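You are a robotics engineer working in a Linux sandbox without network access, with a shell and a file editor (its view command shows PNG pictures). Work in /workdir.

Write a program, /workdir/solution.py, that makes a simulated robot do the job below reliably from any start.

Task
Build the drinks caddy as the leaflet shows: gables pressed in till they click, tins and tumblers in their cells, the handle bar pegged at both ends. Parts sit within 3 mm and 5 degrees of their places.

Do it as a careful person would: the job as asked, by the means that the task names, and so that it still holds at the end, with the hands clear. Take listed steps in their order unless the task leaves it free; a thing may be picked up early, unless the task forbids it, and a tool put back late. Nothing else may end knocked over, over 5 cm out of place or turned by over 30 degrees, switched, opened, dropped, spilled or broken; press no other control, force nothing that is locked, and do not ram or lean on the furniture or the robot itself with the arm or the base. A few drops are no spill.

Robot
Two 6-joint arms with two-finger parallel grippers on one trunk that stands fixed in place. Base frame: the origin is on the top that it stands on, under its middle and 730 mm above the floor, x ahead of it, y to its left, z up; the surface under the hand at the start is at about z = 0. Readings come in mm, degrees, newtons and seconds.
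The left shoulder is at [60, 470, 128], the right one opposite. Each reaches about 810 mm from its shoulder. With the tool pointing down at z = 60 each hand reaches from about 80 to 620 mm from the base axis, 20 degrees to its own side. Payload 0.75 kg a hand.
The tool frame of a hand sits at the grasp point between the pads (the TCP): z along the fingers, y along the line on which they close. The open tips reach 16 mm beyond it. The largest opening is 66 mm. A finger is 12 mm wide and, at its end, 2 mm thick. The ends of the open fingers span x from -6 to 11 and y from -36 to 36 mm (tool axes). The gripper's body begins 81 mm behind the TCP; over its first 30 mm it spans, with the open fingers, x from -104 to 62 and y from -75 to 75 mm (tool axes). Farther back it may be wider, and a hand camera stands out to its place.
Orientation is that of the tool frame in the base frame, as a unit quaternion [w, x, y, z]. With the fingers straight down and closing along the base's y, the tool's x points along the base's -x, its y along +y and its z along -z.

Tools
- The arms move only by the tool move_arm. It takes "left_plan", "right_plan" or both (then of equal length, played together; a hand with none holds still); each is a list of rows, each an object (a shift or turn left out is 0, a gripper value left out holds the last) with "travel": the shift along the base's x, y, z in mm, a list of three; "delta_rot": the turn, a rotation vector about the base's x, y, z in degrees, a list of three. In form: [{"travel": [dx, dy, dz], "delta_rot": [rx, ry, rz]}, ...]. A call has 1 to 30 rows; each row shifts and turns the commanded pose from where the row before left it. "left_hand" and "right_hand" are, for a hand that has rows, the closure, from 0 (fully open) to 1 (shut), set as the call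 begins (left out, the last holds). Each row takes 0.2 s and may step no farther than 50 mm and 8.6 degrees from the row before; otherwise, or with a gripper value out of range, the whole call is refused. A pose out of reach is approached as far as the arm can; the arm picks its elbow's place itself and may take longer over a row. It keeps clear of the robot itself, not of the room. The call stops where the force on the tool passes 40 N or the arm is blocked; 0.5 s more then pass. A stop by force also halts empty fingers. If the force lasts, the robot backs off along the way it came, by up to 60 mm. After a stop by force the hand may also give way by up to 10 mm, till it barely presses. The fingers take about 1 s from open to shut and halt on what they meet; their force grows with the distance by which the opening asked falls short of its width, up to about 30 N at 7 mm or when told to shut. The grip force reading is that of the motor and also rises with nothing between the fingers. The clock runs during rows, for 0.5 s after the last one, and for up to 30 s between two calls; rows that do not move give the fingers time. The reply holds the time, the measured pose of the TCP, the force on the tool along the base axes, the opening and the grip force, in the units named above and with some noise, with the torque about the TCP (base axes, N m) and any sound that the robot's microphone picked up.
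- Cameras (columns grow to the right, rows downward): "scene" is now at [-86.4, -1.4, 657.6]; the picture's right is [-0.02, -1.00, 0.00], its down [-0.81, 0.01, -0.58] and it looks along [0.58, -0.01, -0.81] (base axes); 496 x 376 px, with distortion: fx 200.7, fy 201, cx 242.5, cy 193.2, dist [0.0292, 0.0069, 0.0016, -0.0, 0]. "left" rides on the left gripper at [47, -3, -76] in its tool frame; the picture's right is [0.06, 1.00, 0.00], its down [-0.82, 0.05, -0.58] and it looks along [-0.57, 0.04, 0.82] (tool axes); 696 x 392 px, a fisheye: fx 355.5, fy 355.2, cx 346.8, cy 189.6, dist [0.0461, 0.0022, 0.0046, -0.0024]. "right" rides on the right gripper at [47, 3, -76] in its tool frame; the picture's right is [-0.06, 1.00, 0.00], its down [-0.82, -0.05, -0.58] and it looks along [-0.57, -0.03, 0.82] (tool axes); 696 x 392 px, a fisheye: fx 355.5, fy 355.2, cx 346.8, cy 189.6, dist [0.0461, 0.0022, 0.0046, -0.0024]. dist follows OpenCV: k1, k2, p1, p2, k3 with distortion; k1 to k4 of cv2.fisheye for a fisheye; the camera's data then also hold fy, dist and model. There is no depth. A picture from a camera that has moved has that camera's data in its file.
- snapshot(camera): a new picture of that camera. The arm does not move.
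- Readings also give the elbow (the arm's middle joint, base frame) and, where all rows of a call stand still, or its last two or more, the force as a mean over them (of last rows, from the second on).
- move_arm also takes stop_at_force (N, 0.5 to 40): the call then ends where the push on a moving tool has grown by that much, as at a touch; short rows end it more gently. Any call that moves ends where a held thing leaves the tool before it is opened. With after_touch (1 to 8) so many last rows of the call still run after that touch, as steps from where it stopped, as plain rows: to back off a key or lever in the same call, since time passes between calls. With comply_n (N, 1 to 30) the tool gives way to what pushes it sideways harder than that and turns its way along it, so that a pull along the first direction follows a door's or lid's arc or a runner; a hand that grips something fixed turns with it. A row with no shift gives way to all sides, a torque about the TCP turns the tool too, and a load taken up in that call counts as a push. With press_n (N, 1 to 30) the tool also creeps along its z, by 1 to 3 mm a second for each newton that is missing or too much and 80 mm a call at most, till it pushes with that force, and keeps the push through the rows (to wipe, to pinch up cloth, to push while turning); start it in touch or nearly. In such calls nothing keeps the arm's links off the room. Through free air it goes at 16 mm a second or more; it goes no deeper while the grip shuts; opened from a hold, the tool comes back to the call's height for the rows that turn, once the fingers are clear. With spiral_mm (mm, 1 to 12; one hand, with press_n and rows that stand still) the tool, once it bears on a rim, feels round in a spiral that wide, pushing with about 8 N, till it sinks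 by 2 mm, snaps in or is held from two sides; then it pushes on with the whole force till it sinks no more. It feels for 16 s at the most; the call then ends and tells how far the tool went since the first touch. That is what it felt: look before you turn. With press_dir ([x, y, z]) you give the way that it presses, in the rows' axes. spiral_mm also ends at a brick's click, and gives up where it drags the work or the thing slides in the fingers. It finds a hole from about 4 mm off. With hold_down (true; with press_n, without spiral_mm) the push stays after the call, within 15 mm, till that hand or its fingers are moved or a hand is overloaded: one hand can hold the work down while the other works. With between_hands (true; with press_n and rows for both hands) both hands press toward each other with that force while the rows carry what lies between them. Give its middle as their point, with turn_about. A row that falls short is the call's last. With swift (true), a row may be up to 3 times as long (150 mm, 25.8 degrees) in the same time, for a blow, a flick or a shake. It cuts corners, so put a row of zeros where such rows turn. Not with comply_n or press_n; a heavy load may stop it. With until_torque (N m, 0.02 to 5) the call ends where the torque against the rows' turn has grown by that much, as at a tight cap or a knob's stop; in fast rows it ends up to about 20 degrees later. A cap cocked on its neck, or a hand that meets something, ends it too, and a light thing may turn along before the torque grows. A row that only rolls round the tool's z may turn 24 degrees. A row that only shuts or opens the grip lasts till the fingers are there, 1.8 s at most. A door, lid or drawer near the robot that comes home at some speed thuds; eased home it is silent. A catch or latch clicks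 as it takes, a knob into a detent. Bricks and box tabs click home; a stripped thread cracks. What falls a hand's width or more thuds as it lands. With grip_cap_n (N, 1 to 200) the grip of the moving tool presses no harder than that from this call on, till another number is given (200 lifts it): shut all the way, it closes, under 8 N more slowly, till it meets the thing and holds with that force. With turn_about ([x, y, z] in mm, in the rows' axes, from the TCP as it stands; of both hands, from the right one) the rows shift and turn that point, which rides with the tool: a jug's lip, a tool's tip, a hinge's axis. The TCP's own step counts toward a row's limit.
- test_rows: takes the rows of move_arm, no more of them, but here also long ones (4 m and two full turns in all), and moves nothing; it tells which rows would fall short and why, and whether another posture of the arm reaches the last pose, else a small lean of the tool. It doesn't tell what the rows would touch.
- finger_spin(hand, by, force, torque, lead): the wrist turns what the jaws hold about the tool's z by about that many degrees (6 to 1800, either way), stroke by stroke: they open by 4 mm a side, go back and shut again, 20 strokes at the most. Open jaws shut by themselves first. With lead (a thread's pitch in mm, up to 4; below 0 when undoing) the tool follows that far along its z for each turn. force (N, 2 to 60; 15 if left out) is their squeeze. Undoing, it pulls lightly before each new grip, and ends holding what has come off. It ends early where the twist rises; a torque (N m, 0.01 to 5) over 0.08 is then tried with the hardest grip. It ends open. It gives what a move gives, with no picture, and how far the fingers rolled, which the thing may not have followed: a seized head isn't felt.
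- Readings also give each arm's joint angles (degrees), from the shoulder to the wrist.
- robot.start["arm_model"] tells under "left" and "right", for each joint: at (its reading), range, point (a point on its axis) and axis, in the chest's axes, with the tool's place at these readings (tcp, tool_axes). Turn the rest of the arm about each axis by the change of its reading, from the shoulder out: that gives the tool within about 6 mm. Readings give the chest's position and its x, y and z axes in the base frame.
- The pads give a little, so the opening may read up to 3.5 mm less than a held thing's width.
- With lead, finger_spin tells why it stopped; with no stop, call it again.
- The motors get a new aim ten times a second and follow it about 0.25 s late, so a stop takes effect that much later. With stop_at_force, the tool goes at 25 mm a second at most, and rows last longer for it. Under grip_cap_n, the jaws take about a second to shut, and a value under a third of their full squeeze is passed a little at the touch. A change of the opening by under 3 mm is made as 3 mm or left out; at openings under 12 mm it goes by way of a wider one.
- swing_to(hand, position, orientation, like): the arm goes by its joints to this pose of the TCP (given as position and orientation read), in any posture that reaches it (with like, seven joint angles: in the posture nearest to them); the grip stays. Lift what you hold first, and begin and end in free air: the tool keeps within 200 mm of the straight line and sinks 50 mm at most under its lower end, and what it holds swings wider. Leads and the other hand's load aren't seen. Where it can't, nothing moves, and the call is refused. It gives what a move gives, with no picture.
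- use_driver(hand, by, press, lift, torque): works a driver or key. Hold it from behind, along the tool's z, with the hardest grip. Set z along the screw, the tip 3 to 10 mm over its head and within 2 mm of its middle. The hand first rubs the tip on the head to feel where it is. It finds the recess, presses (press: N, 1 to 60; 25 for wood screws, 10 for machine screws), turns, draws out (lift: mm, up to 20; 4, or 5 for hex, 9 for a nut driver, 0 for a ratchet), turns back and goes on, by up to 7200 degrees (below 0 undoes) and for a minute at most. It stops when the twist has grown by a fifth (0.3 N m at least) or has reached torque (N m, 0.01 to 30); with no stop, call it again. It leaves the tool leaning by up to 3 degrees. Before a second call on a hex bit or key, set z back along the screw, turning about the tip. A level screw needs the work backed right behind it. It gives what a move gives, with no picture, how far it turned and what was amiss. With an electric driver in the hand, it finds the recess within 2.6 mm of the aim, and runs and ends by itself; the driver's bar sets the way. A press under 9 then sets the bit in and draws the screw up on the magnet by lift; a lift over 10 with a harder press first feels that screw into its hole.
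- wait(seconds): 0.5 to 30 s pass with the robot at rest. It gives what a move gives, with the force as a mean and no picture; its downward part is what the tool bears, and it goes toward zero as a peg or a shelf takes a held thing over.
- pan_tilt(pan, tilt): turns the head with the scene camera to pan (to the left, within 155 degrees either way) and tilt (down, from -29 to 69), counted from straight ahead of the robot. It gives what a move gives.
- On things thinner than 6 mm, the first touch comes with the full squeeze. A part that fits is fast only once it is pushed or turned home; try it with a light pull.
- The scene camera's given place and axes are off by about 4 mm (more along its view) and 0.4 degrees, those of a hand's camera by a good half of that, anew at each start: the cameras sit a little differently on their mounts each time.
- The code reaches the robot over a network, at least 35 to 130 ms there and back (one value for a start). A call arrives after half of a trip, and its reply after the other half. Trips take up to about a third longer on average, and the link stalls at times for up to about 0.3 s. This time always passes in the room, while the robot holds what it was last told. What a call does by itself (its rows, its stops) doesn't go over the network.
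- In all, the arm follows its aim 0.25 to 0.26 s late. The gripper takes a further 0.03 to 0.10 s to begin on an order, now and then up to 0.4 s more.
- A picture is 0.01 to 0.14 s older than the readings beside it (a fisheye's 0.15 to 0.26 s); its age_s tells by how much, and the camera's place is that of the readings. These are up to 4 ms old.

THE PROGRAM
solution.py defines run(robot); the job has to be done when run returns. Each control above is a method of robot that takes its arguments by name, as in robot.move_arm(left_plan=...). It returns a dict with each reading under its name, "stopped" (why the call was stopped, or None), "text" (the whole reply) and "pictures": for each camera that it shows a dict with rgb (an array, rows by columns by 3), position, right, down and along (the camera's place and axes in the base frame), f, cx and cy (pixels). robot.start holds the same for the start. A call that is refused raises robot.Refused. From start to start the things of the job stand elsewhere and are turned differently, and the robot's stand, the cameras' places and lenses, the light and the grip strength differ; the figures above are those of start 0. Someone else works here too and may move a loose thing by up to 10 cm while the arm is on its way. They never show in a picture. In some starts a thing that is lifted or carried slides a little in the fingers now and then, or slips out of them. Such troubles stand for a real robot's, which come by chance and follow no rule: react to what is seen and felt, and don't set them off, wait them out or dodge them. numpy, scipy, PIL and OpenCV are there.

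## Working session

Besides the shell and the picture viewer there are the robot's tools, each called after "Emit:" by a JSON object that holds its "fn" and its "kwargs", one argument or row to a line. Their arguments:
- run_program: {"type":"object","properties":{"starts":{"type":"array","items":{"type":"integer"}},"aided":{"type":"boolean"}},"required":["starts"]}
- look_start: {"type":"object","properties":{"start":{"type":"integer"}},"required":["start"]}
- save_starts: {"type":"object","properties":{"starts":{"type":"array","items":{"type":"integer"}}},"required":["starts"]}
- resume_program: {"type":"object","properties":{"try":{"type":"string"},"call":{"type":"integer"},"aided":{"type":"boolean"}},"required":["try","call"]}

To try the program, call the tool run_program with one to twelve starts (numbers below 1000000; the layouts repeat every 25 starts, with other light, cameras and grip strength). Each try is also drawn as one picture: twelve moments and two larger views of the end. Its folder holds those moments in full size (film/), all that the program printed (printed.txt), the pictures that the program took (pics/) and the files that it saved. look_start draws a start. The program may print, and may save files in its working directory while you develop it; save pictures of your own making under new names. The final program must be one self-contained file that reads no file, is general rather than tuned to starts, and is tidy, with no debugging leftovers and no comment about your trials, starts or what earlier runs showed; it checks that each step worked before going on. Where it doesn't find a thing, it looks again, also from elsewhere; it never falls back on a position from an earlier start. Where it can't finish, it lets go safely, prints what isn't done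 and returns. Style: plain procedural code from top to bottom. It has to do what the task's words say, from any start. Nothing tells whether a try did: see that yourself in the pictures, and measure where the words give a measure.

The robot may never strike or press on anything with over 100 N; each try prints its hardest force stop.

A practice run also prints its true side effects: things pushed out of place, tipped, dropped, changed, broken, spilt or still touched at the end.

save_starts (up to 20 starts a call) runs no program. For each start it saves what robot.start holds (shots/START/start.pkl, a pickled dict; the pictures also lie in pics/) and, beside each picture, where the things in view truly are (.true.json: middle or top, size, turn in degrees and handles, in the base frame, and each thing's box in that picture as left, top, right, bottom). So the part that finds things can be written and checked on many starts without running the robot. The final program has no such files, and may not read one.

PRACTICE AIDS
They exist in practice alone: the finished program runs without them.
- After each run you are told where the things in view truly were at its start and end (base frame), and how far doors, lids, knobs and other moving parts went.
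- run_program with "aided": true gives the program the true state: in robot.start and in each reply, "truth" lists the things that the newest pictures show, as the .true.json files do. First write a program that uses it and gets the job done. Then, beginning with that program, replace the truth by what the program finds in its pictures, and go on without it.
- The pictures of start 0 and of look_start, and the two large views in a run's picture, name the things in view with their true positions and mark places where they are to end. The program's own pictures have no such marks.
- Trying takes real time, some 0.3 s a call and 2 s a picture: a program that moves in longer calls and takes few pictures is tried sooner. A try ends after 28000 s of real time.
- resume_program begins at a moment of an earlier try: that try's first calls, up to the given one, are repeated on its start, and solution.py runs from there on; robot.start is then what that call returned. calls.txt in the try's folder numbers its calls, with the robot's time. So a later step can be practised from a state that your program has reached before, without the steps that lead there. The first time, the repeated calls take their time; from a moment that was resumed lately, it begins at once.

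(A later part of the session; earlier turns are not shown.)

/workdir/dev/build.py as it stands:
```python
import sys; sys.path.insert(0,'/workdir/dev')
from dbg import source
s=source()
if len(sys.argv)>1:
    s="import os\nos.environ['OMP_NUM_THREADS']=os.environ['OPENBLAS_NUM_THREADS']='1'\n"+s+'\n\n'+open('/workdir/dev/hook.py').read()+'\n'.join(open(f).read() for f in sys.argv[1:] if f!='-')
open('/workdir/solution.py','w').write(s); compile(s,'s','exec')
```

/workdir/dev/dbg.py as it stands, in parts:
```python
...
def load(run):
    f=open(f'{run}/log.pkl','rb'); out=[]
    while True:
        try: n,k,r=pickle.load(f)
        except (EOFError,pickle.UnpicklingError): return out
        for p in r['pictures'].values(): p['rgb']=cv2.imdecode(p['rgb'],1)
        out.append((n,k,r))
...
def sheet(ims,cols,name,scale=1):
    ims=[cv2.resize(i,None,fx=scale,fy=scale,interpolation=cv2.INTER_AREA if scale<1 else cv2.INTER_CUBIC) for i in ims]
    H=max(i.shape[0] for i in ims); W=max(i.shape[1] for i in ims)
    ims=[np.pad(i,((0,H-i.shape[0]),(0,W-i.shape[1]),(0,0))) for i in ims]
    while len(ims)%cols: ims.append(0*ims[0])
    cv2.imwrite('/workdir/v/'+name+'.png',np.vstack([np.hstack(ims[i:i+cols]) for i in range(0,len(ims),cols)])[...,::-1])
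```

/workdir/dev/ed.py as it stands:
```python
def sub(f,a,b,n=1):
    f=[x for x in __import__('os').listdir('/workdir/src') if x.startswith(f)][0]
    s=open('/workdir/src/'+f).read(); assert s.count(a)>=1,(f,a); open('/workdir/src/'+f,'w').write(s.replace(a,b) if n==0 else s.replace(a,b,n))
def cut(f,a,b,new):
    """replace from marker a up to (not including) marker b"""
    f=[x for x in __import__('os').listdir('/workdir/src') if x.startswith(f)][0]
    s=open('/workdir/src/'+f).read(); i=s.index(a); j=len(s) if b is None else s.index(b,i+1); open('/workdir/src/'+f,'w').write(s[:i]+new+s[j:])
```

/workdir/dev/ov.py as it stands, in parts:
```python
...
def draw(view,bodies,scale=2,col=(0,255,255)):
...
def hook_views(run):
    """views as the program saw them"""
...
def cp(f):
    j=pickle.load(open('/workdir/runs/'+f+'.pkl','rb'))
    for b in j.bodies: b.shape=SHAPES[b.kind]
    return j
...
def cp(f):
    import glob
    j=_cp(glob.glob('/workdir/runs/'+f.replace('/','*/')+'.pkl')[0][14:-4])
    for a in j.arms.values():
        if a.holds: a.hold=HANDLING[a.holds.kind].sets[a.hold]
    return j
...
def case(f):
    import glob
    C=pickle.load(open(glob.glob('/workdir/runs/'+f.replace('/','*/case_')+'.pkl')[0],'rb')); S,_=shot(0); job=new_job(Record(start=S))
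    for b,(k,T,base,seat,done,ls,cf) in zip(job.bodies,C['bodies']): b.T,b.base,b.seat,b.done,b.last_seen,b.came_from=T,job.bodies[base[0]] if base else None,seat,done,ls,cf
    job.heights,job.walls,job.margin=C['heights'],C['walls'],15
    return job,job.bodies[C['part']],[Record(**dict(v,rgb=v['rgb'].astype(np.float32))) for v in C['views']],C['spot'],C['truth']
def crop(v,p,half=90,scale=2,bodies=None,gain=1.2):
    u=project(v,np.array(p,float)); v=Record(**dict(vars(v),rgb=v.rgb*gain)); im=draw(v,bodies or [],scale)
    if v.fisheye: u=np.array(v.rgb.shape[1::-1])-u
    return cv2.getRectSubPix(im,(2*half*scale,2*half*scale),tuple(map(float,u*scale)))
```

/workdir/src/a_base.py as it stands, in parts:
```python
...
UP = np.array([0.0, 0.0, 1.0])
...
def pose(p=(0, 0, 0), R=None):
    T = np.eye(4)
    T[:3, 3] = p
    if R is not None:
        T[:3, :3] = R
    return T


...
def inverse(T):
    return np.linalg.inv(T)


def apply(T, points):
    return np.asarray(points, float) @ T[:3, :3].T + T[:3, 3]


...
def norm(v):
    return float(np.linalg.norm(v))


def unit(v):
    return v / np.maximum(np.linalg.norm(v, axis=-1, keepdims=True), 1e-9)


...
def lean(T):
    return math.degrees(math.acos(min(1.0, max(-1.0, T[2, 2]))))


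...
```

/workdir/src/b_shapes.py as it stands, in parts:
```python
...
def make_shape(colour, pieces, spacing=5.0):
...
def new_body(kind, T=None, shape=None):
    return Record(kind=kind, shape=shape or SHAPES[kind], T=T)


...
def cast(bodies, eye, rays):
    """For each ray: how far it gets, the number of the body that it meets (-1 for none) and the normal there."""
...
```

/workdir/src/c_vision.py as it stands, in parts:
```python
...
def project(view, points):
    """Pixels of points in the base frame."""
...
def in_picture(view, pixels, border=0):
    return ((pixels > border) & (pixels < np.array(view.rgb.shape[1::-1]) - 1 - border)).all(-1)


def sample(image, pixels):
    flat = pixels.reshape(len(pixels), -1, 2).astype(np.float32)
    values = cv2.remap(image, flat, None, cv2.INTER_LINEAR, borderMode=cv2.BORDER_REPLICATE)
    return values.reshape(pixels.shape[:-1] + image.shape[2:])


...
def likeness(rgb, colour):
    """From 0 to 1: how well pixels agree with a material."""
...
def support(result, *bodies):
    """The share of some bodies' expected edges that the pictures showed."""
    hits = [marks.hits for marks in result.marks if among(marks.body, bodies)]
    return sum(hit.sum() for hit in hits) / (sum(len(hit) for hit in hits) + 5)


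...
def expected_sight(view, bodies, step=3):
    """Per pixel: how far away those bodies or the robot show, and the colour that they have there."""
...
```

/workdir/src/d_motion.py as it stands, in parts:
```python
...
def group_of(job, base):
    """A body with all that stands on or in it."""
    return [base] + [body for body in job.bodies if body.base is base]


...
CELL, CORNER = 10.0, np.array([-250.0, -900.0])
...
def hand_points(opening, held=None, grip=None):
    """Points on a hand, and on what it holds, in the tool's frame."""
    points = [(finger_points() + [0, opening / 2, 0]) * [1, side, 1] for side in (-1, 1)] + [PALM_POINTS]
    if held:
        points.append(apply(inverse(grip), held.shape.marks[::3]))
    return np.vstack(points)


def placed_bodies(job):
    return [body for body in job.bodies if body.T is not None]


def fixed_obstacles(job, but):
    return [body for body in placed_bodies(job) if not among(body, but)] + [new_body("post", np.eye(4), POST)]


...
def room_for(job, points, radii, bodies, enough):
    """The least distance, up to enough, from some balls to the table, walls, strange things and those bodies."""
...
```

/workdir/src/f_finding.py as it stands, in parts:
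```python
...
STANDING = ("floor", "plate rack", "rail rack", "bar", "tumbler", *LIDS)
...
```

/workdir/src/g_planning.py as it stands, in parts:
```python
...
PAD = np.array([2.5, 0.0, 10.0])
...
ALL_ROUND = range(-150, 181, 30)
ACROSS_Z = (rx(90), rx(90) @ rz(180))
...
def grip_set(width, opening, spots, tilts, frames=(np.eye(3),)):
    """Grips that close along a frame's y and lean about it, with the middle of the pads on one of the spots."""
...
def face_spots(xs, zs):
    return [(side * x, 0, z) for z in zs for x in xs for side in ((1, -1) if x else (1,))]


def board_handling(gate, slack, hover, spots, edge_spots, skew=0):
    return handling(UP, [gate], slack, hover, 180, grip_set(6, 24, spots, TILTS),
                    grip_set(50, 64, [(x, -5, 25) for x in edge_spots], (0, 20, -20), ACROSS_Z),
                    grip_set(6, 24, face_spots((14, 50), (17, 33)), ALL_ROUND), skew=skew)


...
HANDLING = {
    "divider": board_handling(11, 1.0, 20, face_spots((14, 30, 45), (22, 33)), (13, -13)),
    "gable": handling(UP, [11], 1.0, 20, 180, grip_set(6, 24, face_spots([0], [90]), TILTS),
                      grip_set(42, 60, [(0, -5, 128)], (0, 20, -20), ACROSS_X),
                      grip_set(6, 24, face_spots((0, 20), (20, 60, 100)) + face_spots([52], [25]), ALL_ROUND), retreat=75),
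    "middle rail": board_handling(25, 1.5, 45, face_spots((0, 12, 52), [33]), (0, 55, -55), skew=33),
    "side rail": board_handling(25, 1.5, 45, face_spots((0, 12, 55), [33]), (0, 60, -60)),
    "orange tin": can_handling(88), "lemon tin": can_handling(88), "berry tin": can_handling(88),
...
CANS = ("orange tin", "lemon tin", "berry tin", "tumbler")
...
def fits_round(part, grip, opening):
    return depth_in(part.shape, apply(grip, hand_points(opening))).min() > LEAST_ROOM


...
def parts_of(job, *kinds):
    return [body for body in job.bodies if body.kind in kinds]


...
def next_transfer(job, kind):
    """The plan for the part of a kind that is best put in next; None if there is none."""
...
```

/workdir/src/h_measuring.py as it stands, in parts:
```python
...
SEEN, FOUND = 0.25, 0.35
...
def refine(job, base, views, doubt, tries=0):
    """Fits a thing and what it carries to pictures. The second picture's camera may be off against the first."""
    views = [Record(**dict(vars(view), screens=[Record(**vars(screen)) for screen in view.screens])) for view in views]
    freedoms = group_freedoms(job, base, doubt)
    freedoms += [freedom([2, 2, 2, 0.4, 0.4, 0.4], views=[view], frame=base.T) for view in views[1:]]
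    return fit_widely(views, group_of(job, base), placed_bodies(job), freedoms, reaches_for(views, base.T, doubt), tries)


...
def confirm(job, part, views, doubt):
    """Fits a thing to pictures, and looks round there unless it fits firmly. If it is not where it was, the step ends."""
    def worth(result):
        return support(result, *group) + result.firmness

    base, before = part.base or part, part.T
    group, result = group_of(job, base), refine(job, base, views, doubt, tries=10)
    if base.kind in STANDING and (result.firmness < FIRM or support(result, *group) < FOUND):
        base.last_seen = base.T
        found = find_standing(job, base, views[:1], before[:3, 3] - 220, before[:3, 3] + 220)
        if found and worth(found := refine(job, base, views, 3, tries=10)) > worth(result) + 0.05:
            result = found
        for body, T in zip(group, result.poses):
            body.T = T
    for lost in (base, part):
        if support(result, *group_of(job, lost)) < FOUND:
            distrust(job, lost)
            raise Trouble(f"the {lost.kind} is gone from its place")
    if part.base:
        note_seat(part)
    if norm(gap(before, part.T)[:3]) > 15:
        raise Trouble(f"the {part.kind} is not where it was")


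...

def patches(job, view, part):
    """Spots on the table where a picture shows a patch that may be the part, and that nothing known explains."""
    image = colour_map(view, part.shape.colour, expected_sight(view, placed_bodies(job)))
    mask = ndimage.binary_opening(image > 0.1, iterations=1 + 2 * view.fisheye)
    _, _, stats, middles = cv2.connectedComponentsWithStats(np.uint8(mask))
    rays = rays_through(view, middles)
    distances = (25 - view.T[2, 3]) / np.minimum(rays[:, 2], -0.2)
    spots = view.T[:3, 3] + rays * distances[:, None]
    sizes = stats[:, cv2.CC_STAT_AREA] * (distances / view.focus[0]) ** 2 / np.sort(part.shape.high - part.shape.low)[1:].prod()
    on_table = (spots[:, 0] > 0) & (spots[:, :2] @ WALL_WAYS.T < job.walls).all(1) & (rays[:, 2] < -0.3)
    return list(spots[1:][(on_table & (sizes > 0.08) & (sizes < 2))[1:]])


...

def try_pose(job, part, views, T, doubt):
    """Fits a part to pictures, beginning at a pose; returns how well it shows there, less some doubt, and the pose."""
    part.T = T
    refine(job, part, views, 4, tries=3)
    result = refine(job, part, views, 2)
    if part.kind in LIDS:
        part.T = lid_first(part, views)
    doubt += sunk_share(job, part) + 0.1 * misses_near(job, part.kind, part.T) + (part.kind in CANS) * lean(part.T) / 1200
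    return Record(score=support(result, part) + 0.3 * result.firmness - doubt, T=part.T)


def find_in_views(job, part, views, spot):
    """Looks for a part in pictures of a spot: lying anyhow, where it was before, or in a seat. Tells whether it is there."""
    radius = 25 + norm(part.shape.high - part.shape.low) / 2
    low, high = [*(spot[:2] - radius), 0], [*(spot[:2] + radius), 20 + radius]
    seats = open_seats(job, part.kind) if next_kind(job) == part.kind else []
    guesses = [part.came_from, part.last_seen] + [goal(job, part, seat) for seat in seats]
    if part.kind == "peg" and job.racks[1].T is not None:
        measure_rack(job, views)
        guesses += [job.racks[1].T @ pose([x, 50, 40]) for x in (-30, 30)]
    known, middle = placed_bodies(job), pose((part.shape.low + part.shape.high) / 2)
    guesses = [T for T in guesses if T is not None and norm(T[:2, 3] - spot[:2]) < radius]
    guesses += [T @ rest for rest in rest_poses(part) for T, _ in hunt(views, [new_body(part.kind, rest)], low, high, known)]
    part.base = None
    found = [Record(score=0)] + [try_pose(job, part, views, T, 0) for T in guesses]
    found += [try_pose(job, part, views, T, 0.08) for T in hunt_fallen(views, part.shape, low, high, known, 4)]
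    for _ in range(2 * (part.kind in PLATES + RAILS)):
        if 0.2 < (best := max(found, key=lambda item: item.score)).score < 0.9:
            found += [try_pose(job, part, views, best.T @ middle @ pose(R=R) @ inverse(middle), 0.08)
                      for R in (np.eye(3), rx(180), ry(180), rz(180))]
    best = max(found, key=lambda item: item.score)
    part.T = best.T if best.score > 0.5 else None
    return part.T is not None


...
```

```bash
cd /workdir && sed -n 274,413p src/c_vision.py && cat > /tmp/a.py <<'E'
import sys,glob; sys.path.insert(0,'/workdir/dev')
from ov import *
ims=[]
for n,p in (('157/891',[594,-247,26]),('159/583',[473,78,24]),('159/705',[377,-250,24]),('159/601',[257,109,54])):
    job,part,views,spot,truth=case('050_start'+n); print(n,spot.round())
    ims+=[crop(v,p,85,2) for v in views]
sheet(ims,4,'a')
E
python /tmp/a.py
```

```text
            expected += slopes.T @ slopes
    slack = (1e-3 * np.trace(expected) + 1e-9) * np.eye(6)
    return np.linalg.eigvals(np.linalg.solve(expected + slack, shown + slack * support(result, *bodies))).real.min()


def fit_widely(views, bodies, scene, freedoms, reaches, tries=10):
    """The best of some fits, each begun with what the first freedom moves somewhere else; a firm one is the last."""
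    things, judged = [thing for free in freedoms for thing in riders(free)], freedoms[0].bodies
    starts, results = [thing.T for thing in things], []
    for errors in np.vstack([np.zeros(6), 2 * np.random.default_rng(5).normal(size=(tries, 6))]):
        for thing, T in zip(things, starts):
            thing.T = T
        result = fit(views, bodies, scene, freedoms, reaches, errors * (freedoms[0].spread > 1.2))
        result.firmness, result.poses = firmness(result, judged), [thing.T for thing in things]
        results.append(result)
        if result.firmness > FIRM:
            break
    best = max(results, key=lambda result: support(result, *judged) + 0.5 * result.firmness
               + 0.03 * (result is results[0]) - 0.003 * norm(result.errors[0]) ** 2)
    for thing, T in zip(things, best.poses):
        thing.T = T
    return best


# ---------------------------------------------------------------- searching by colour

def expected_sight(view, bodies, step=3):
    """Per pixel: how far away those bodies or the robot show, and the colour that they have there."""
    height, width = view.rgb.shape[:2]
    pixels = np.stack(np.meshgrid(np.arange(0, width, step), np.arange(0, height, step)), -1) + (step - 1) / 2
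    reach, met, _ = cast(bodies + view.screens, view.T[:3, 3], rays_through(view, pixels))
    colours = np.array([body.shape.colour for body in bodies + view.screens] + ["table"])[met]
    depth, colours = (layer.reshape(pixels.shape[:2]).repeat(step, 0).repeat(step, 1)[:height, :width]
                      for layer in (reach.astype(np.float32), colours))
    return Record(depth=depth, colours=colours)


def colour_map(view, colour, expected):
    """Per pixel: above zero for the colour, below for any other, and zero where nothing can be told."""
    image = (likeness(cv2.GaussianBlur(view.rgb, (0, 0), 0.7 + 0.5 * view.fisheye), colour) - 0.4).astype(np.float32)
    explained = np.isin(expected.colours, ["dark", colour, *LOOK_ALIKES.get(colour, ())])
    image[explained] = image[[0, -1]] = image[:, [0, -1]] = 0
    return image


def agreement(view, image, depth, marks, poses, width):
    """For each pose: how well marks have their colour on the inside and, on the outline, not on the outside."""
    points, along, one, two = (np.einsum("nij,mj->nmi", poses[:, :3, :3], part) for part in marks)
    points = points + poses[:, None, :3, 3]
    sight = points - view.T[:3, 3]
    across = np.cross(sight, along)
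    across = unit(across * np.sign((across * (one + two)).sum(-1, keepdims=True)))
    outline = (one * sight).sum(-1) * (two * sight).sum(-1) < 0
    inside = project(view, points - np.where(outline[..., None], across * width, (one + two) * 1.5))
    shown = np.linalg.norm(sight, axis=-1) < sample(depth, inside) + 8
    inner, outer = sample(image, inside) * shown, sample(image, project(view, points + across * width)) * shown
    return inner.mean(1) - 0.7 * (outer * outline).sum(1) / (outline.sum(1) + 2)


def likely_spots(views, images, low, high, random):
    """Random points of a space at which the pictures show a colour."""
    spots = random.uniform(low, high, (300, 200, 3))
    votes = np.array([sample(image, project(view, spots)) for view, image in zip(views, images)])
    return spots[(votes.min(0) > -0.1) & (votes.sum(0) > 0.15 * min(2, len(views)))]


def evolve(points, seeds, merits, free, count, random):
    """The best poses, with their merits, that come of laying a thing's points on seeds and varying the better poses."""
    middle, size, radii = points.mean(0), norm(np.ptp(points, axis=0)), np.sqrt(points.var(0).sum() - points.var(0))
    lever, tumbles = 0.35 * size * (size > 200), free.all()
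    poses = np.tile(np.eye(4), ((4000 if size > 200 else 1200) * (1 + 2 * tumbles), 1, 1))
    poses[:, :3, :3] = Rotation.from_rotvec(random.uniform(-math.pi, math.pi, (len(poses), 3)) * free[3:]).as_matrix()
    anchors = np.einsum("nij,nj->ni", poses[:, :3, :3], random.choice(points, len(poses)))
    poses[:, :3, 3] = (random.choice(seeds, len(poses)) - anchors) * free[:3]
    scores = merits(poses, size / 30)
    for stride, kept in zip(np.geomspace(0.1, 0.008, 9 + 9 * tumbles), (60, 50, 40, 30, 24, 18, 14, *[12] * 11)):
        poses = poses[apart(poses, scores, size * (stride if count == 1 else 0.3), lever)[:kept]].repeat(16, 0)
        ranks = np.arange(len(poses))[:, None] % 16
        steps = random.normal(size=(len(poses), 6)) * free * stride * size * (ranks > 0)
        flips = Rotation.from_rotvec(math.pi * tumbles * (ranks == [1, 2, 3]))
        R = poses[:, :3, :3] @ (flips * Rotation.from_rotvec(0.75 * steps[:, 3:] / radii)).as_matrix()
        poses[:, :3, 3] += steps[:, :3] + (poses[:, :3, :3] - R) @ middle
        poses[:, :3, :3] = R
        scores = merits(poses, size * stride / 3)
    return [(poses[i], scores[i]) for i in apart(poses, scores, size / 3, lever)[:count]]


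def softened(view, image, spot, blur):
    return cv2.GaussianBlur(image, (0, 0), max(0.3, blur * view.focus[0] / norm(spot - view.T[:3, 3])))


def hunt(views, parts, low, high, known=(), count=1):
    """Poses on the table, best first and with their merits, at which a group of parts would explain the pictures.

    The parts are bodies posed in the group's frame; low and high bound the space that is searched."""
    def merits(poses, blur):
        return np.mean([agreement(view, softened(view, image, poses[0, :3, 3], blur), sight.depth, marks, poses,
                                  max(2.5, norm(poses[0, :3, 3] - view.T[:3, 3]) / view.focus[0], blur))
                        for marks, images in layers for view, image, sight in zip(views, images, sights)], axis=0)

    random, sights, layers = np.random.default_rng(1), [expected_sight(view, list(known)) for view in views], []
    for colour in dict.fromkeys(part.shape.colour for part in parts):
        marks = np.hstack([[apply(part.T, part.shape.marks)]
                           + [way @ part.T[:3, :3].T for way in (part.shape.along, part.shape.one, part.shape.two)]
                           for part in parts if part.shape.colour == colour])
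        layers.append((marks[:, random.permutation(marks.shape[1])[:130]],
                       [colour_map(view, colour, sight) for view, sight in zip(views, sights)]))
    seeds = likely_spots(views, layers[0][1], low, high, random)
    return evolve(layers[0][0][0], seeds, merits, np.array([1, 1, 0, 0, 0, 1]), count, random) if len(seeds) else []


def hunt_fallen(views, shape, low, high, known, count):
    """Poses of any kind, best first, at which a part would cover most of its colour and least of any other."""
    def merits(poses, blur):
        points = core @ np.swapaxes(poses[:, :3, :3], 1, 2) + poses[:, None, :3, 3]
        total = -np.maximum(0, -points[..., 2].min(1)) / 30 - np.maximum(0, points[..., 2].min(1) - 60) / 100
        for view, image, sight in zip(views, images, sights):
            rays, pixels = points - view.T[:3, 3], project(view, points)
            distances = np.linalg.norm(rays, axis=2)
            shown = sample(softened(view, image, poses[0, :3, 3], blur), pixels) * (distances < sample(sight.depth, pixels) + 8)
            total += (shown * (np.abs(rays @ poses[:, :3, :3]) @ unit(1 / extent)) * 300 ** 2 / distances ** 3).mean(1)
        return total

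    random, sights = np.random.default_rng(2), [expected_sight(view, known) for view in views]
    extent = shape.high - shape.low
    core = random.uniform(shape.low, shape.high, (1000, 3))
    core = core[depth_in(shape, core) < 0][:150]
    images = [colour_map(view, shape.colour, sight) for view, sight in zip(views, sights)]
    seeds = likely_spots(views, images, low, high, random)
    return [T for T, _ in evolve(core, seeds, merits, np.ones(6), count, random)] if len(seeds) else []


def apart(poses, scores, distance, lever):
    """The numbers of the best poses, leaving out those near a better one; a turn counts by the lever."""
    spots = np.hstack([poses[:, :3, 3], lever * poses[:, :3, 0]])
    left, chosen = np.argsort(-scores), []
    while len(left) and len(chosen) < 60:
        chosen.append(left[0])
        left = left[np.linalg.norm(spots[left] - spots[left[0]], axis=1) > distance]
    return chosen
157/891 [ 549. -293.   90.]
159/583 [479. 149.  90.]
159/705 [ 472. -233.  198.]
159/601 [290.  73.  25.]
```

View /workdir/v/a.png

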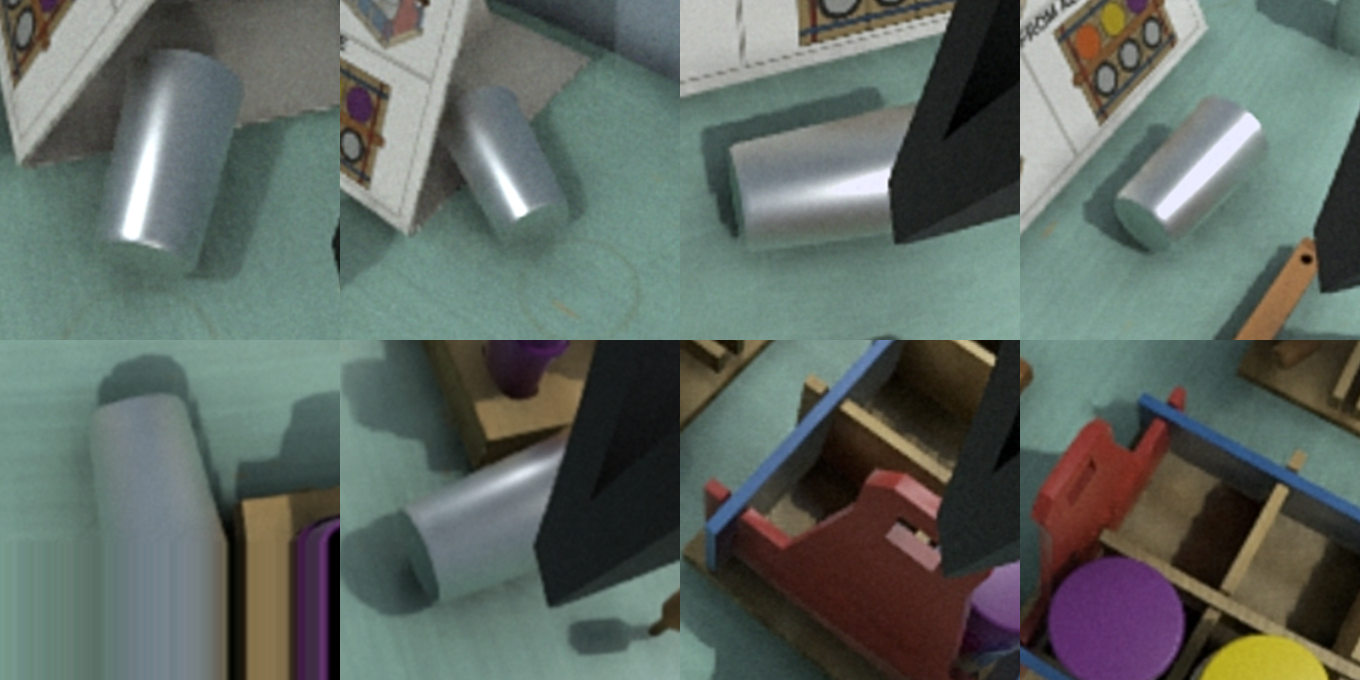

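```bash
cd /workdir && cat > dev/tumb.py <<'E'
import sys,glob; sys.path.insert(0,'/workdir/dev')
import ov; from ov import *
_t=ov.try_pose; LOG=[]
def tp(job,part,views,T,d):
    r=_t(job,part,views,T,d); LOG.append((round(r.score,2),apply(r.T,42*UP).round().astype(int).tolist(),round(lean(r.T)))); return r
ov.try_pose=tp
for f in sorted(glob.glob('runs/0[45]*/case_*.pkl')):
    C=pickle.load(open(f,'rb'))
    if C['bodies'][C['part']][0]!='tumbler' or not C['truth']: continue
    known=[apply(b[1],42*UP) for b in C['bodies'] if b[0]=='tumbler' and b[1] is not None]
    tr=[t for t in C['truth'] if all(norm(k-t[1])>20 for k in known) and norm(C['spot'][:2]-t[1][:2])<110]
    name=f[5:].replace('/case_','/')[:-4]
    if not tr and name[-7:] not in('159/601','159/628','159/636','157/984'): continue
    job,part,views,spot,truth=case(name); LOG.clear()
    r=find_in_views(job,part,views,spot); LOG.sort(key=lambda x:-x[0])
    near=[x for x in LOG if tr and norm(np.array(x[1])-tr[0][1])<12]
    print(name[-8:],[t[1]+[t[3]] for t in tr],'best',LOG[:1],'near',near[:1],flush=True)
E
python dev/tumb.py | sed 's/\.0//g'; grep -n -A32 "^def map_room" src/*.py
```

```text
t152/564 [[542, -381, 24, 86]] best [(np.float64(0.25), [583, -223, 102], 122)] near []
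t152/579 [[542, -381, 24, 86]] best [(np.float64(0.74), [540, -381, 25], 85)] near [(np.float64(0.74), [540, -381, 25], 85)]
t152/596 [[367, -97, 24, 86]] best [(np.float64(0.35), [365, -98, 26], 87)] near [(np.float64(0.35), [365, -98, 26], 87)]
t152/688 [[367, -93, 24, 86]] best [(np.float64(0.82), [366, -93, 22], 86)] near [(np.float64(0.82), [366, -93, 22], 86)]
t155/516 [[533, -470, 24, 86]] best [(np.float64(0.78), [535, -472, 23], 87)] near [(np.float64(0.78), [535, -472, 23], 87)]
t157/838 [[449, -339, 42, 0]] best [(np.float64(0.91), [448, -337, 42], 1)] near [(np.float64(0.91), [448, -337, 42], 1)]
t157/891 [[594, -247, 26, 84]] best [(np.float64(0.44), [555, -205, 42], 0)] near []
t157/978 [[594, -247, 26, 84]] best [(np.float64(0.42), [555, -199, 41], 0)] near []
t157/984 [] best [(np.float64(0.45), [440, -720, 153], 29)] near []
t159/583 [[473, 78, 24, 86]] best [(np.float64(0.32), [483, 177, 187], 47)] near []
t159/601 [] best [(np.float64(0.49), [257, 110, 54], 0)] near []
t159/628 [] best [(np.float64(0.56), [245, 94, 52], 0)] near []
t159/636 [] best [(np.float64(0.55), [162, 101, 24], 87)] near []
t159/652 [[426, -128, 42, 0]] best [(np.float64(0.88), [427, -121, 43], 1)] near [(np.float64(0.88), [427, -121, 43], 1)]
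t159/705 [[377, -250, 24, 86]] best [(np.float64(0.35), [380, -243, 36], 105)] near [(np.float64(0.16), [387, -250, 26], 87)]
t159/720 [[377, -250, 24, 86]] best [(np.float64(0.35), [377, -254, 26], 87)] near [(np.float64(0.35), [377, -254, 26], 87)]
t159/724 [[377, -250, 24, 86]] best [(np.float64(0.44), [377, -245, 25], 87)] near [(np.float64(0.44), [377, -245, 25], 87)]
t159/755 [[473, 78, 24, 86]] best [(np.float64(0.46), [468, 81, 27], 87)] near [(np.float64(0.46), [468, 81, 27], 87)]
t159/773 [[377, -250, 24, 86]] best [(np.float64(0.32), [377, -255, 25], 87)] near [(np.float64(0.32), [377, -255, 25], 87)]
src/f_finding.py:9:def map_room(job, views):
src/f_finding.py-10-    """Finds the table's far edges, and how high any strange things on it may be.
src/f_finding.py-11-
src/f_finding.py-12-    The largest of those ahead is the leaflet, which leans back from its foot."""
src/f_finding.py-13-    ground = np.stack(np.meshgrid(*map(np.arange, job.heights.shape), [0], indexing="ij"), -1)[:, :, 0] * CELL
src/f_finding.py-14-    ground[..., :2] += CORNER
src/f_finding.py-15-    column = ground[:, :, None] + np.arange(0, 330, 15)[:, None] * UP
src/f_finding.py-16-    bare, odd = np.zeros((2,) + column.shape[:3], bool)
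src/f_finding.py-17-    for view in views:
src/f_finding.py-18-        hidden = ndimage.binary_dilation(expected_sight(view, placed_bodies(job)).colours != "table", iterations=5)
src/f_finding.py-19-        table = likeness(cv2.GaussianBlur(view.rgb, (0, 0), 1), "table") > 0.35
src/f_finding.py-20-        pixels = project(view, column)
src/f_finding.py-21-        shown = in_picture(view, pixels, 2) & ((column - view.T[:3, 3]) @ view.T[:3, 2] > 150)
src/f_finding.py-22-        bare |= shown & (sample(np.float32(table), pixels) > 0.5)
src/f_finding.py-23-        odd |= shown & (sample(np.float32(~table & ~hidden), pixels) > 0.5)
src/f_finding.py-24-    top = ndimage.binary_opening(bare[..., 0], iterations=2)
src/f_finding.py-25-    xs, ys = ground[top.sum(1) > 20, 0, 0], ground[0, top.sum(0) > 20, 1]
src/f_finding.py-26-    job.walls = np.array([xs.max(initial=600), ys.max(initial=560), -ys.min(initial=-560)])
src/f_finding.py-27-    strange = ndimage.binary_opening(odd[..., 0] & ~bare[..., 0], iterations=2)
src/f_finding.py-28-    inside = (ground[..., 0] > 0) & (ground[..., :2] @ WALL_WAYS.T < job.walls - 20).all(-1)
src/f_finding.py-29-    labels, ahead = ndimage.label(strange & inside)[0], (ground[..., 0] > 450) & (np.abs(ground[..., 1]) < 400)
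src/f_finding.py-30-    leaflet = ahead & (labels == np.argmax(np.bincount(labels[ahead & (labels > 0)], minlength=1)))
src/f_finding.py-31-    behind_foot = CELL * ndimage.maximum_filter1d(np.cumsum(leaflet, axis=0), 9, axis=1)
src/f_finding.py-32-    slopes = np.where(leaflet, 1.5 * behind_foot, 50 + 1.5 * CELL * ndimage.distance_transform_edt(strange))
src/f_finding.py-33-    heights = np.minimum(15 * np.cumprod(~bare, axis=2).sum(2), slopes)
src/f_finding.py-34-    job.heights = ndimage.grey_dilation(heights * (strange & inside), size=3)
src/f_finding.py-35-
src/f_finding.py-36-
src/f_finding.py-37-def rest_pose(body):
src/f_finding.py-38-    return pose(-body.shape.low[2] * UP)
src/f_finding.py-39-
src/f_finding.py-40-
src/f_finding.py-41-def put_group(job, body, T):
```

```bash
cd /workdir && python - <<'E'
import sys; sys.path.insert(0,'/workdir/dev')
from ed import *
sub('h_','''def patches(job, view, part):''','''def known_bodies(job):
    """The things whose places are known, and a hull round the leaflet, whose pictures could be taken for parts."""
    cells = np.argwhere(job.heights > 0)
    foot = np.c_[cells * CELL + CORNER, np.zeros(len(cells))]
    labels = ndimage.label(job.heights > 0)[0][job.heights > 0] * (foot[:, 0] > 450) * (np.abs(foot[:, 1]) < 400)
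    leaflet = labels == 1 + np.argmax(np.bincount(labels, minlength=2)[1:])
    if leaflet.sum() < 100:
        return placed_bodies(job)
    corners = np.vstack([foot[leaflet], (foot + job.heights[job.heights > 0, None] * UP)[leaflet]])
    return placed_bodies(job) + [new_body("leaflet", np.eye(4), make_shape("dark", [corners], 0))]


def patches(job, view, part):''')
sub('h_','expected_sight(view, placed_bodies(job)))\n    mask','expected_sight(view, known_bodies(job)))\n    mask')
sub('h_','known, middle = placed_bodies(job), pose(','known, middle = known_bodies(job), pose(')
sub('h_','''def try_pose(''','''def stands_out(job, tumbler, view):
    """By how much a picture looks more like steel where a tumbler would show than round it; its outline tells little."""
    middle = apply(tumbler.T, 42 * UP)
    rays = unit(middle + np.random.default_rng(7).uniform(-55, 55, (1500, 3)) - view.T[:3, 3])
    pixels, met = project(view, view.T[:3, 3] + rays), cast([tumbler] + view.screens + fixed_obstacles(job, [tumbler]), view.T[:3, 3], rays)[1]
    steel, shown = likeness(sample(view.rgb, pixels), "steel"), in_picture(view, pixels, 2)
    inside, outside = shown & (met == 0), shown & ((met < 0) | (met > len(view.screens)))
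    return steel[inside].sum() / (inside.sum() + 30) - steel[outside].sum() / (outside.sum() + 30)


def try_pose(''')
sub('h_','''    return Record(score=support(result, part) + 0.3''','''    if part.kind == "tumbler":
        doubt += 0.25 - 0.8 * np.mean([stands_out(job, part, view) for view in views])
    return Record(score=support(result, part) + 0.3''')
E
sed -i 's/LOG.append((round(r.score,2),/LOG.append((float(round(r.score,2)),[round(float(stands_out(job,part,v)),2) for v in views],/; s/np.array(x\[1\])/np.array(x[2])/' dev/tumb.py; time python dev/tumb.py | sed 's/\.0\b//g'
```

```text
t152/564 [[542, -381, 24, 86]] best [(0.52, [0.44, 0.44], [541, -381, 25], 87)] near [(0.52, [0.44, 0.44], [541, -381, 25], 87)]
t152/579 [[542, -381, 24, 86]] best [(0.85, [0.46, 0.45], [540, -381, 25], 85)] near [(0.85, [0.46, 0.45], [540, -381, 25], 85)]
t152/596 [[367, -97, 24, 86]] best [(0.47, [0.5, 0.42], [365, -98, 26], 87)] near [(0.47, [0.5, 0.42], [365, -98, 26], 87)]
t152/688 [[367, -93, 24, 86]] best [(0.97, [0.56, 0.42], [366, -93, 22], 86)] near [(0.97, [0.56, 0.42], [366, -93, 22], 86)]
t155/516 [[533, -470, 24, 86]] best [(1, [0.59, 0.59], [535, -472, 23], 87)] near [(1, [0.59, 0.59], [535, -472, 23], 87)]
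t157/838 [[449, -339, 42, 0]] best [(1.21, [0.69, 0.68], [448, -337, 42], 1)] near [(1.21, [0.69, 0.68], [448, -337, 42], 1)]
t157/891 [[594, -247, 26, 84]] best [(0.36, [0.26, 0.22], [558, -209, 42], 0)] near []
t157/978 [[594, -247, 26, 84]] best [(0.47, [0.25, 0.21], [555, -198, 41], 0)] near []
t157/984 [] best [(0.31, [-0.23, 0.5], [440, -720, 153], 29)] near []
t159/583 [[473, 78, 24, 86]] best [(0.48, [0.52, 0.47], [470, 89, 25], 87)] near [(0.48, [0.52, 0.47], [470, 89, 25], 87)]
t159/601 [] best [(0.33, [0.05, 0.16], [257, 110, 54], 0)] near []
t159/628 [] best [(0.29, [-0.07, 0.01], [245, 94, 52], 0)] near []
t159/636 [] best [(0.39, [0.16, 0.07], [162, 101, 24], 87)] near []
t159/652 [[426, -128, 42, 0]] best [(1.09, [0.69, 0.47], [427, -121, 43], 1)] near [(1.09, [0.69, 0.47], [427, -121, 43], 1)]
t159/705 [[377, -250, 24, 86]] best [(0.45, [0.41, 0.47], [380, -243, 36], 105)] near [(0.21, [0.44, 0.33], [387, -250, 26], 87)]
t159/720 [[377, -250, 24, 86]] best [(0.46, [0.45, 0.45], [377, -254, 26], 87)] near [(0.46, [0.45, 0.45], [377, -254, 26], 87)]
t159/724 [[377, -250, 24, 86]] best [(0.54, [0.42, 0.48], [377, -245, 25], 87)] near [(0.54, [0.42, 0.48], [377, -245, 25], 87)]
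t159/755 [[473, 78, 24, 86]] best [(0.61, [0.54, 0.45], [468, 81, 27], 87)] near [(0.61, [0.54, 0.45], [468, 81, 27], 87)]
t159/773 [[377, -250, 24, 86]] best [(0.45, [0.51, 0.42], [377, -255, 25], 87)] near [(0.45, [0.51, 0.42], [377, -255, 25], 87)]
real	2m5.377s
user	2m26.649s
sys	0m5.672s
```

```bash
cd /workdir && python - <<'E'
import sys; sys.path.insert(0,'/workdir/dev')
from ed import *
sub('h_','doubt += 0.25 - 0.8 * np.mean','doubt += 0.45 - 1.4 * np.mean')
sub('h_','''    base, before = part.base or part, part.T
    group, result = group_of(job, base), refine(job, base, views, doubt, tries=10)
    if base.kind in STANDING and (''','''    base, before, fallen = part.base or part, part.T, part.kind in CANS and lean(part.T) > 45
    group, result = group_of(job, base), refine(job, base, views, doubt, tries=10)
    if base.kind in STANDING and not fallen and (''')
sub('h_','''        if support(result, *group_of(job, lost)) < FOUND:
            distrust''','''        if support(result, *group_of(job, lost)) < (SEEN if fallen else FOUND):
            distrust''')
E
python dev/lint.py; cat src/f_finding.py | sed -n 37,113p; cat dev/x6.py
```

```text
unused ['FINGER', 'FINGERTIP', 'RIM_SECTION', 'angle']
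long 
dups []
def rest_pose(body):
    return pose(-body.shape.low[2] * UP)


def put_group(job, body, T):
    """Sets a body to a pose; what it carries goes with it."""
    for part in group_of(job, body)[1:]:
        part.T = T @ part.seat
    body.T = T


def misses_near(job, kind, T):
    """How often a thing that was taken for a part of a kind has come to nothing about there."""
    return sum(other == kind and norm(T[:2, 3] - spot) < 25 for other, spot in job.empty_spots)


def distrust(job, body):
    job.empty_spots += [(body.kind, body.T[:2, 3])] * (body.kind in SEATS)
    lose(job, body)


def candidates(job, body, views, low, high, count=1):
    """Poses and merits at which a loose thing, standing as it should, may be."""
    group = group_of(job, body)
    parts = [new_body(part.kind, rest_pose(body) @ (np.eye(4) if part is body else part.seat), TELLING.get(part.kind))
             for part in sorted(group, key=lambda part: part.shape.colour == "wood")]
    heights = apply(parts[0].T, parts[0].shape.corners)[:, 2]
    known = [other for other in placed_bodies(job) if not among(other, group)]
    found = hunt(views, parts, [*low[:2], heights.min()], [*high[:2], heights.max()], known, count=count)
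    return [(T @ rest_pose(body), merit) for T, merit in found if not misses_near(job, body.kind, T)]


def mirrors_table(view, T):
    """Whether the side of a tumbler at that pose has the table's colour, as polished steel has."""
    side = T[:3, 3] + 20 * unit((view.T[:3, 3] - T[:3, 3]) * [1, 1, 0]) + np.arange(0, 50, 8)[:, None] * UP
    return likeness(sample(view.rgb, project(view, side)), "table").mean() > 0.5


def find_standing(job, body, views, low, high):
    """Looks in one picture after another for a loose thing that stands as it should; tells whether it was found."""
    group, best = group_of(job, body), (0.65, [None] * len(job.bodies))
    for view in views:
        for T, merit in candidates(job, body, [view], low, high, count=4 if body.kind in LIDS else 8):
            if body is job.floor and body.last_seen is not None and norm(gap(T, body.last_seen)[3:]) > 90:
                T = T @ pose(R=rz(180))
            if merit > (0.1 if body.shape.colour == "wood" else 0.37) and (body.kind != "tumbler" or mirrors_table(view, T)):
                put_group(job, body, T)
                score = merit + support(refine(job, body, [view], 5), *group)
                best = max(best, (score, [part.T for part in group]), key=lambda item: item[0])
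        if best[0] > 0.85:
            break
    for part, T in zip(group, best[1]):
        part.T = T
    return body.T is not None


def scene_view(job, pan, tilt=58):
    take_reading(job, job.robot.pan_tilt(pan=pan, tilt=tilt))
    take_reading(job, job.robot.wait(seconds=0.5))
    return look(job, "scene")


def survey(job):
    """Looks with the head camera for what stands on the table and is not yet known; returns the pictures.

    The caddy, and a rack with parts in it, are also looked for from the hands."""
    for arm in job.arms.values():
        park(job, arm)
    views = [scene_view(job, pan) for pan in (40, -40, 0)][::-1]
    for body in job.bodies:
        if body.T is None and body.base is None and body.kind in STANDING:
            find_standing(job, body, views, *SEARCHED[body.kind in LIDS])
    for body, y in itertools.product([job.floor] + [rack for rack in job.racks if group_of(job, rack)[1:]], (0, 250, -250)):
        if body.T is None:
            with contextlib.suppress(NoWay):
                find_standing(job, body, [look_down(job, np.array([240.0, y, 0]), (400, 450))], *SEARCHED[0])
    return views
MOST_TROUBLES=5
def run(robot):
  try:
    job=start_job(robot); build(job); P('BUILT'); print('BUILT')
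  except Exception as e: P(traceback.format_exc()); print('FAILED',repr(e)[:100]); job=DBG.job
  leave(job)
  P('cpu',time.process_time())
```

```bash
cd /workdir && ls runs/046_start146/*.pkl | tr '\n' ' '; grep -n "TROUBLE" runs/046_start146/log.txt | sed -E 's/ +/ /g' | cut -c1-120; ls dev/*.py | tr '\n' ' '; grep -l 146 dev/*.py /tmp/*.py
```

```text
runs/046_start146/cp_137.pkl runs/046_start146/cp_169.pkl runs/046_start146/cp_219.pkl runs/046_start146/cp_252.pkl runs/046_start146/cp_262.pkl runs/046_start146/cp_351.pkl runs/046_start146/cp_431.pkl runs/046_start146/cp_536.pkl runs/046_start146/cp_54.pkl runs/046_start146/cp_619.pkl runs/046_start146/cp_647.pkl runs/046_start146/cp_90.pkl runs/046_start146/log.pkl 181:[262 558] TROUBLE side rail the side rail slipped out of the fingers ['pick_up', 'take', 'go', 'follow']
195:[351 797] TROUBLE side rail the fingers did not get the side rail ['pick_up', 'take', 'seize', 'grasp']
207:[431 982] TROUBLE side rail the fingers did not get the side rail ['pick_up', 'take', 'seize', 'grasp']
224:[536 1259] TROUBLE side rail the fingers did not get the side rail ['pick_up', 'take', 'seize', 'grasp']
237:[619 1470] TROUBLE side rail the rail rack is gone from its place ['pick_up', 'take', 'seize', 'confirm']
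243:[647 1526] TROUBLE side rail no arm can get at the side rail ['pick_up']
dev/acc.py dev/build.py dev/cal1.py dev/cal2.py dev/cal3.py dev/cal4.py dev/cal5.py dev/cal6.py dev/cam0.py dev/canerr.py dev/dbg.py dev/ed.py dev/exp.py dev/findtest.py dev/fr1.py dev/fr2.py dev/fs.py dev/fz.py dev/geo1.py dev/geo2.py dev/hook.py dev/id1.py dev/id2.py dev/id3.py dev/jl.py dev/jq.py dev/kin.py dev/lint.py dev/lk.py dev/ov.py dev/pegfit.py dev/pg1.py dev/pg2.py dev/pl1.py dev/pl2.py dev/pl3.py dev/rp.py dev/sh.py dev/t1.py dev/t2.py dev/t3.py dev/t4.py dev/t5.py dev/t6.py dev/t7.py dev/tips.py dev/tumb.py dev/w1.py dev/x1.py dev/x2.py dev/x3.py dev/x4.py dev/x5.py dev/x6.py dev/x7.py dev/x_drop.py dev/x_jam.py dev/x_truth.py 
```

```bash
cd /workdir && cat > /tmp/a.py <<'E'
import sys,glob; sys.path.insert(0,'/workdir/dev')
from ov import *
job=cp('046_start146/cp_262'); job.failed_picks=[]
V=[v for v in hook_views('runs/046_start146') if 262<v.call<=266]
part=[p for p in parts_of(job,'side rail') if p.T is None][0]
print(find_in_views(job,part,V,apply(part.last_seen,25*UP)))
pickle.dump(part.T,open('/tmp/T146.pkl','wb'))
R=inverse(job.racks[1].T)@part.T; print(R.round(2))
print([(p.kind,p.seat[:3,3].round()) for p in group_of(job,job.racks[1])[1:]])
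sheet([draw(v,[part],1) for v in V],2,'a')
bodies=fixed_obstacles(job,[part])
for y in (-5,-2,0,2):
  for op in (64,58):
    g=grip_set(50,op,[(x,y,25) for x in range(-110,111,10)],(0,20,-20),ACROSS_Z)
    res=[]
    for i,G in enumerate(g.grips):
        if not fits_round(part,G,op): continue
        for t in HANDLING[part.kind].turns:
            T=part.T@t@G
            if T[2,2]<-.3:
                p=apply(T,hand_points(op)); res.append((round(room_for(job,p,np.zeros(len(p)),bodies,10),1),int(apply(t@G,PAD)[0])))
    print(y,op,[(float(a),b) for a,b in sorted(res)[::-1][:6]])
E
python /tmp/a.py
```

```text
True
[[ -1.     0.     0.     0.79]
 [  0.    -0.3    0.95 -92.47]
 [  0.     0.95   0.3   26.96]
 [  0.     0.     0.     1.  ]]
[('side rail', array([  0., -45.,  10.]))]
-5 64 [(-0.5, 110), (-0.5, 100), (-0.5, 90), (-0.5, 80), (-0.5, 80), (-0.6, 70)]
-5 58 [(-2.6, 110), (-2.6, 110), (-2.6, 100), (-2.6, 100), (-2.6, 90), (-2.6, 90)]
-2 64 [(-1.6, -60), (-1.6, -60), (-1.6, -70), (-1.6, -70), (-1.6, -80), (-1.6, -80)]
-2 58 [(-2.3, -60), (-2.3, -60), (-2.3, -70), (-2.3, -70), (-2.3, -80), (-2.3, -80)]
0 64 [(-1.0, -90), (-1.0, -90), (-1.0, -100), (-1.0, -100), (-1.0, -110), (-1.0, -110)]
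0 58 [(-2.0, 110), (-2.0, 100), (-2.0, 90), (-2.1, 20), (-2.1, 20), (-2.1, 10)]
2 64 [(-0.5, 110), (-0.5, 100), (-1.1, 90), (-1.3, -90), (-1.3, -90), (-1.3, -100)]
2 58 [(-2.4, 110), (-2.5, 110), (-2.6, 110), (-2.6, 110), (-2.6, 100), (-2.6, 90)]
```

View /workdir/v/a.png

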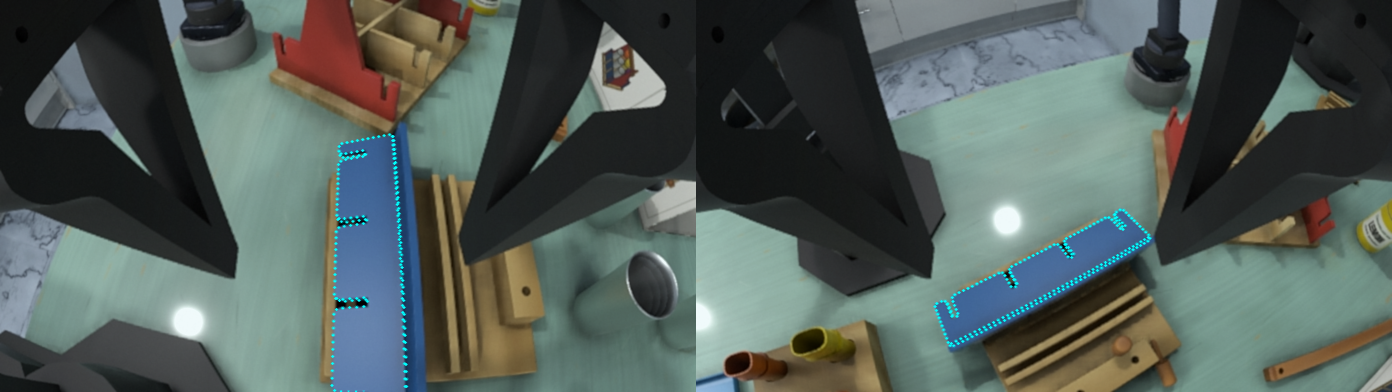

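```bash
cd /workdir && python - <<'E'
import sys; sys.path.insert(0,'/workdir/dev')
from ed import *
sub('g_','''grip_set(6, 24, face_spots((14, 50), (17, 33)), ALL_ROUND), skew=skew)''','''grip_set(6, 24, face_spots((14, 50), (17, 33)), ALL_ROUND), skew=skew)''')
sub('g_','board_handling(25, 1.5, 45, face_spots((0, 12, 55), [33]), (0, 60, -60))','board_handling(25, 1.5, 45, face_spots((0, 12, 55), [33]) + [(0, 0, 44)], (0, 60, -60))')
E
cat > /tmp/a.py <<'E'
import sys,glob; sys.path.insert(0,'/workdir/dev')
from ov import *
job=cp('046_start146/cp_262'); job.failed_picks=[]
part=[p for p in parts_of(job,'side rail') if p.T is None][0]
part.T=pickle.load(open('/tmp/T146.pkl','rb')); part.base=None
p=next_transfer(job,'side rail'); print(p and (p.cost,p.part is part,p.arm.hand,apply(p.grip,PAD)))
E
python /tmp/a.py
```

```text
(np.float64(19.1152686491303), False, 'right', array([ 0.,  0., 44.]))
```

```bash
cd /workdir && python dev/lint.py && rm -f dev/resume.txt && python dev/build.py dev/x6.py && python -c "import solution"
```

```text
unused ['FINGER', 'FINGERTIP', 'RIM_SECTION', 'angle']
long 
dups []
```

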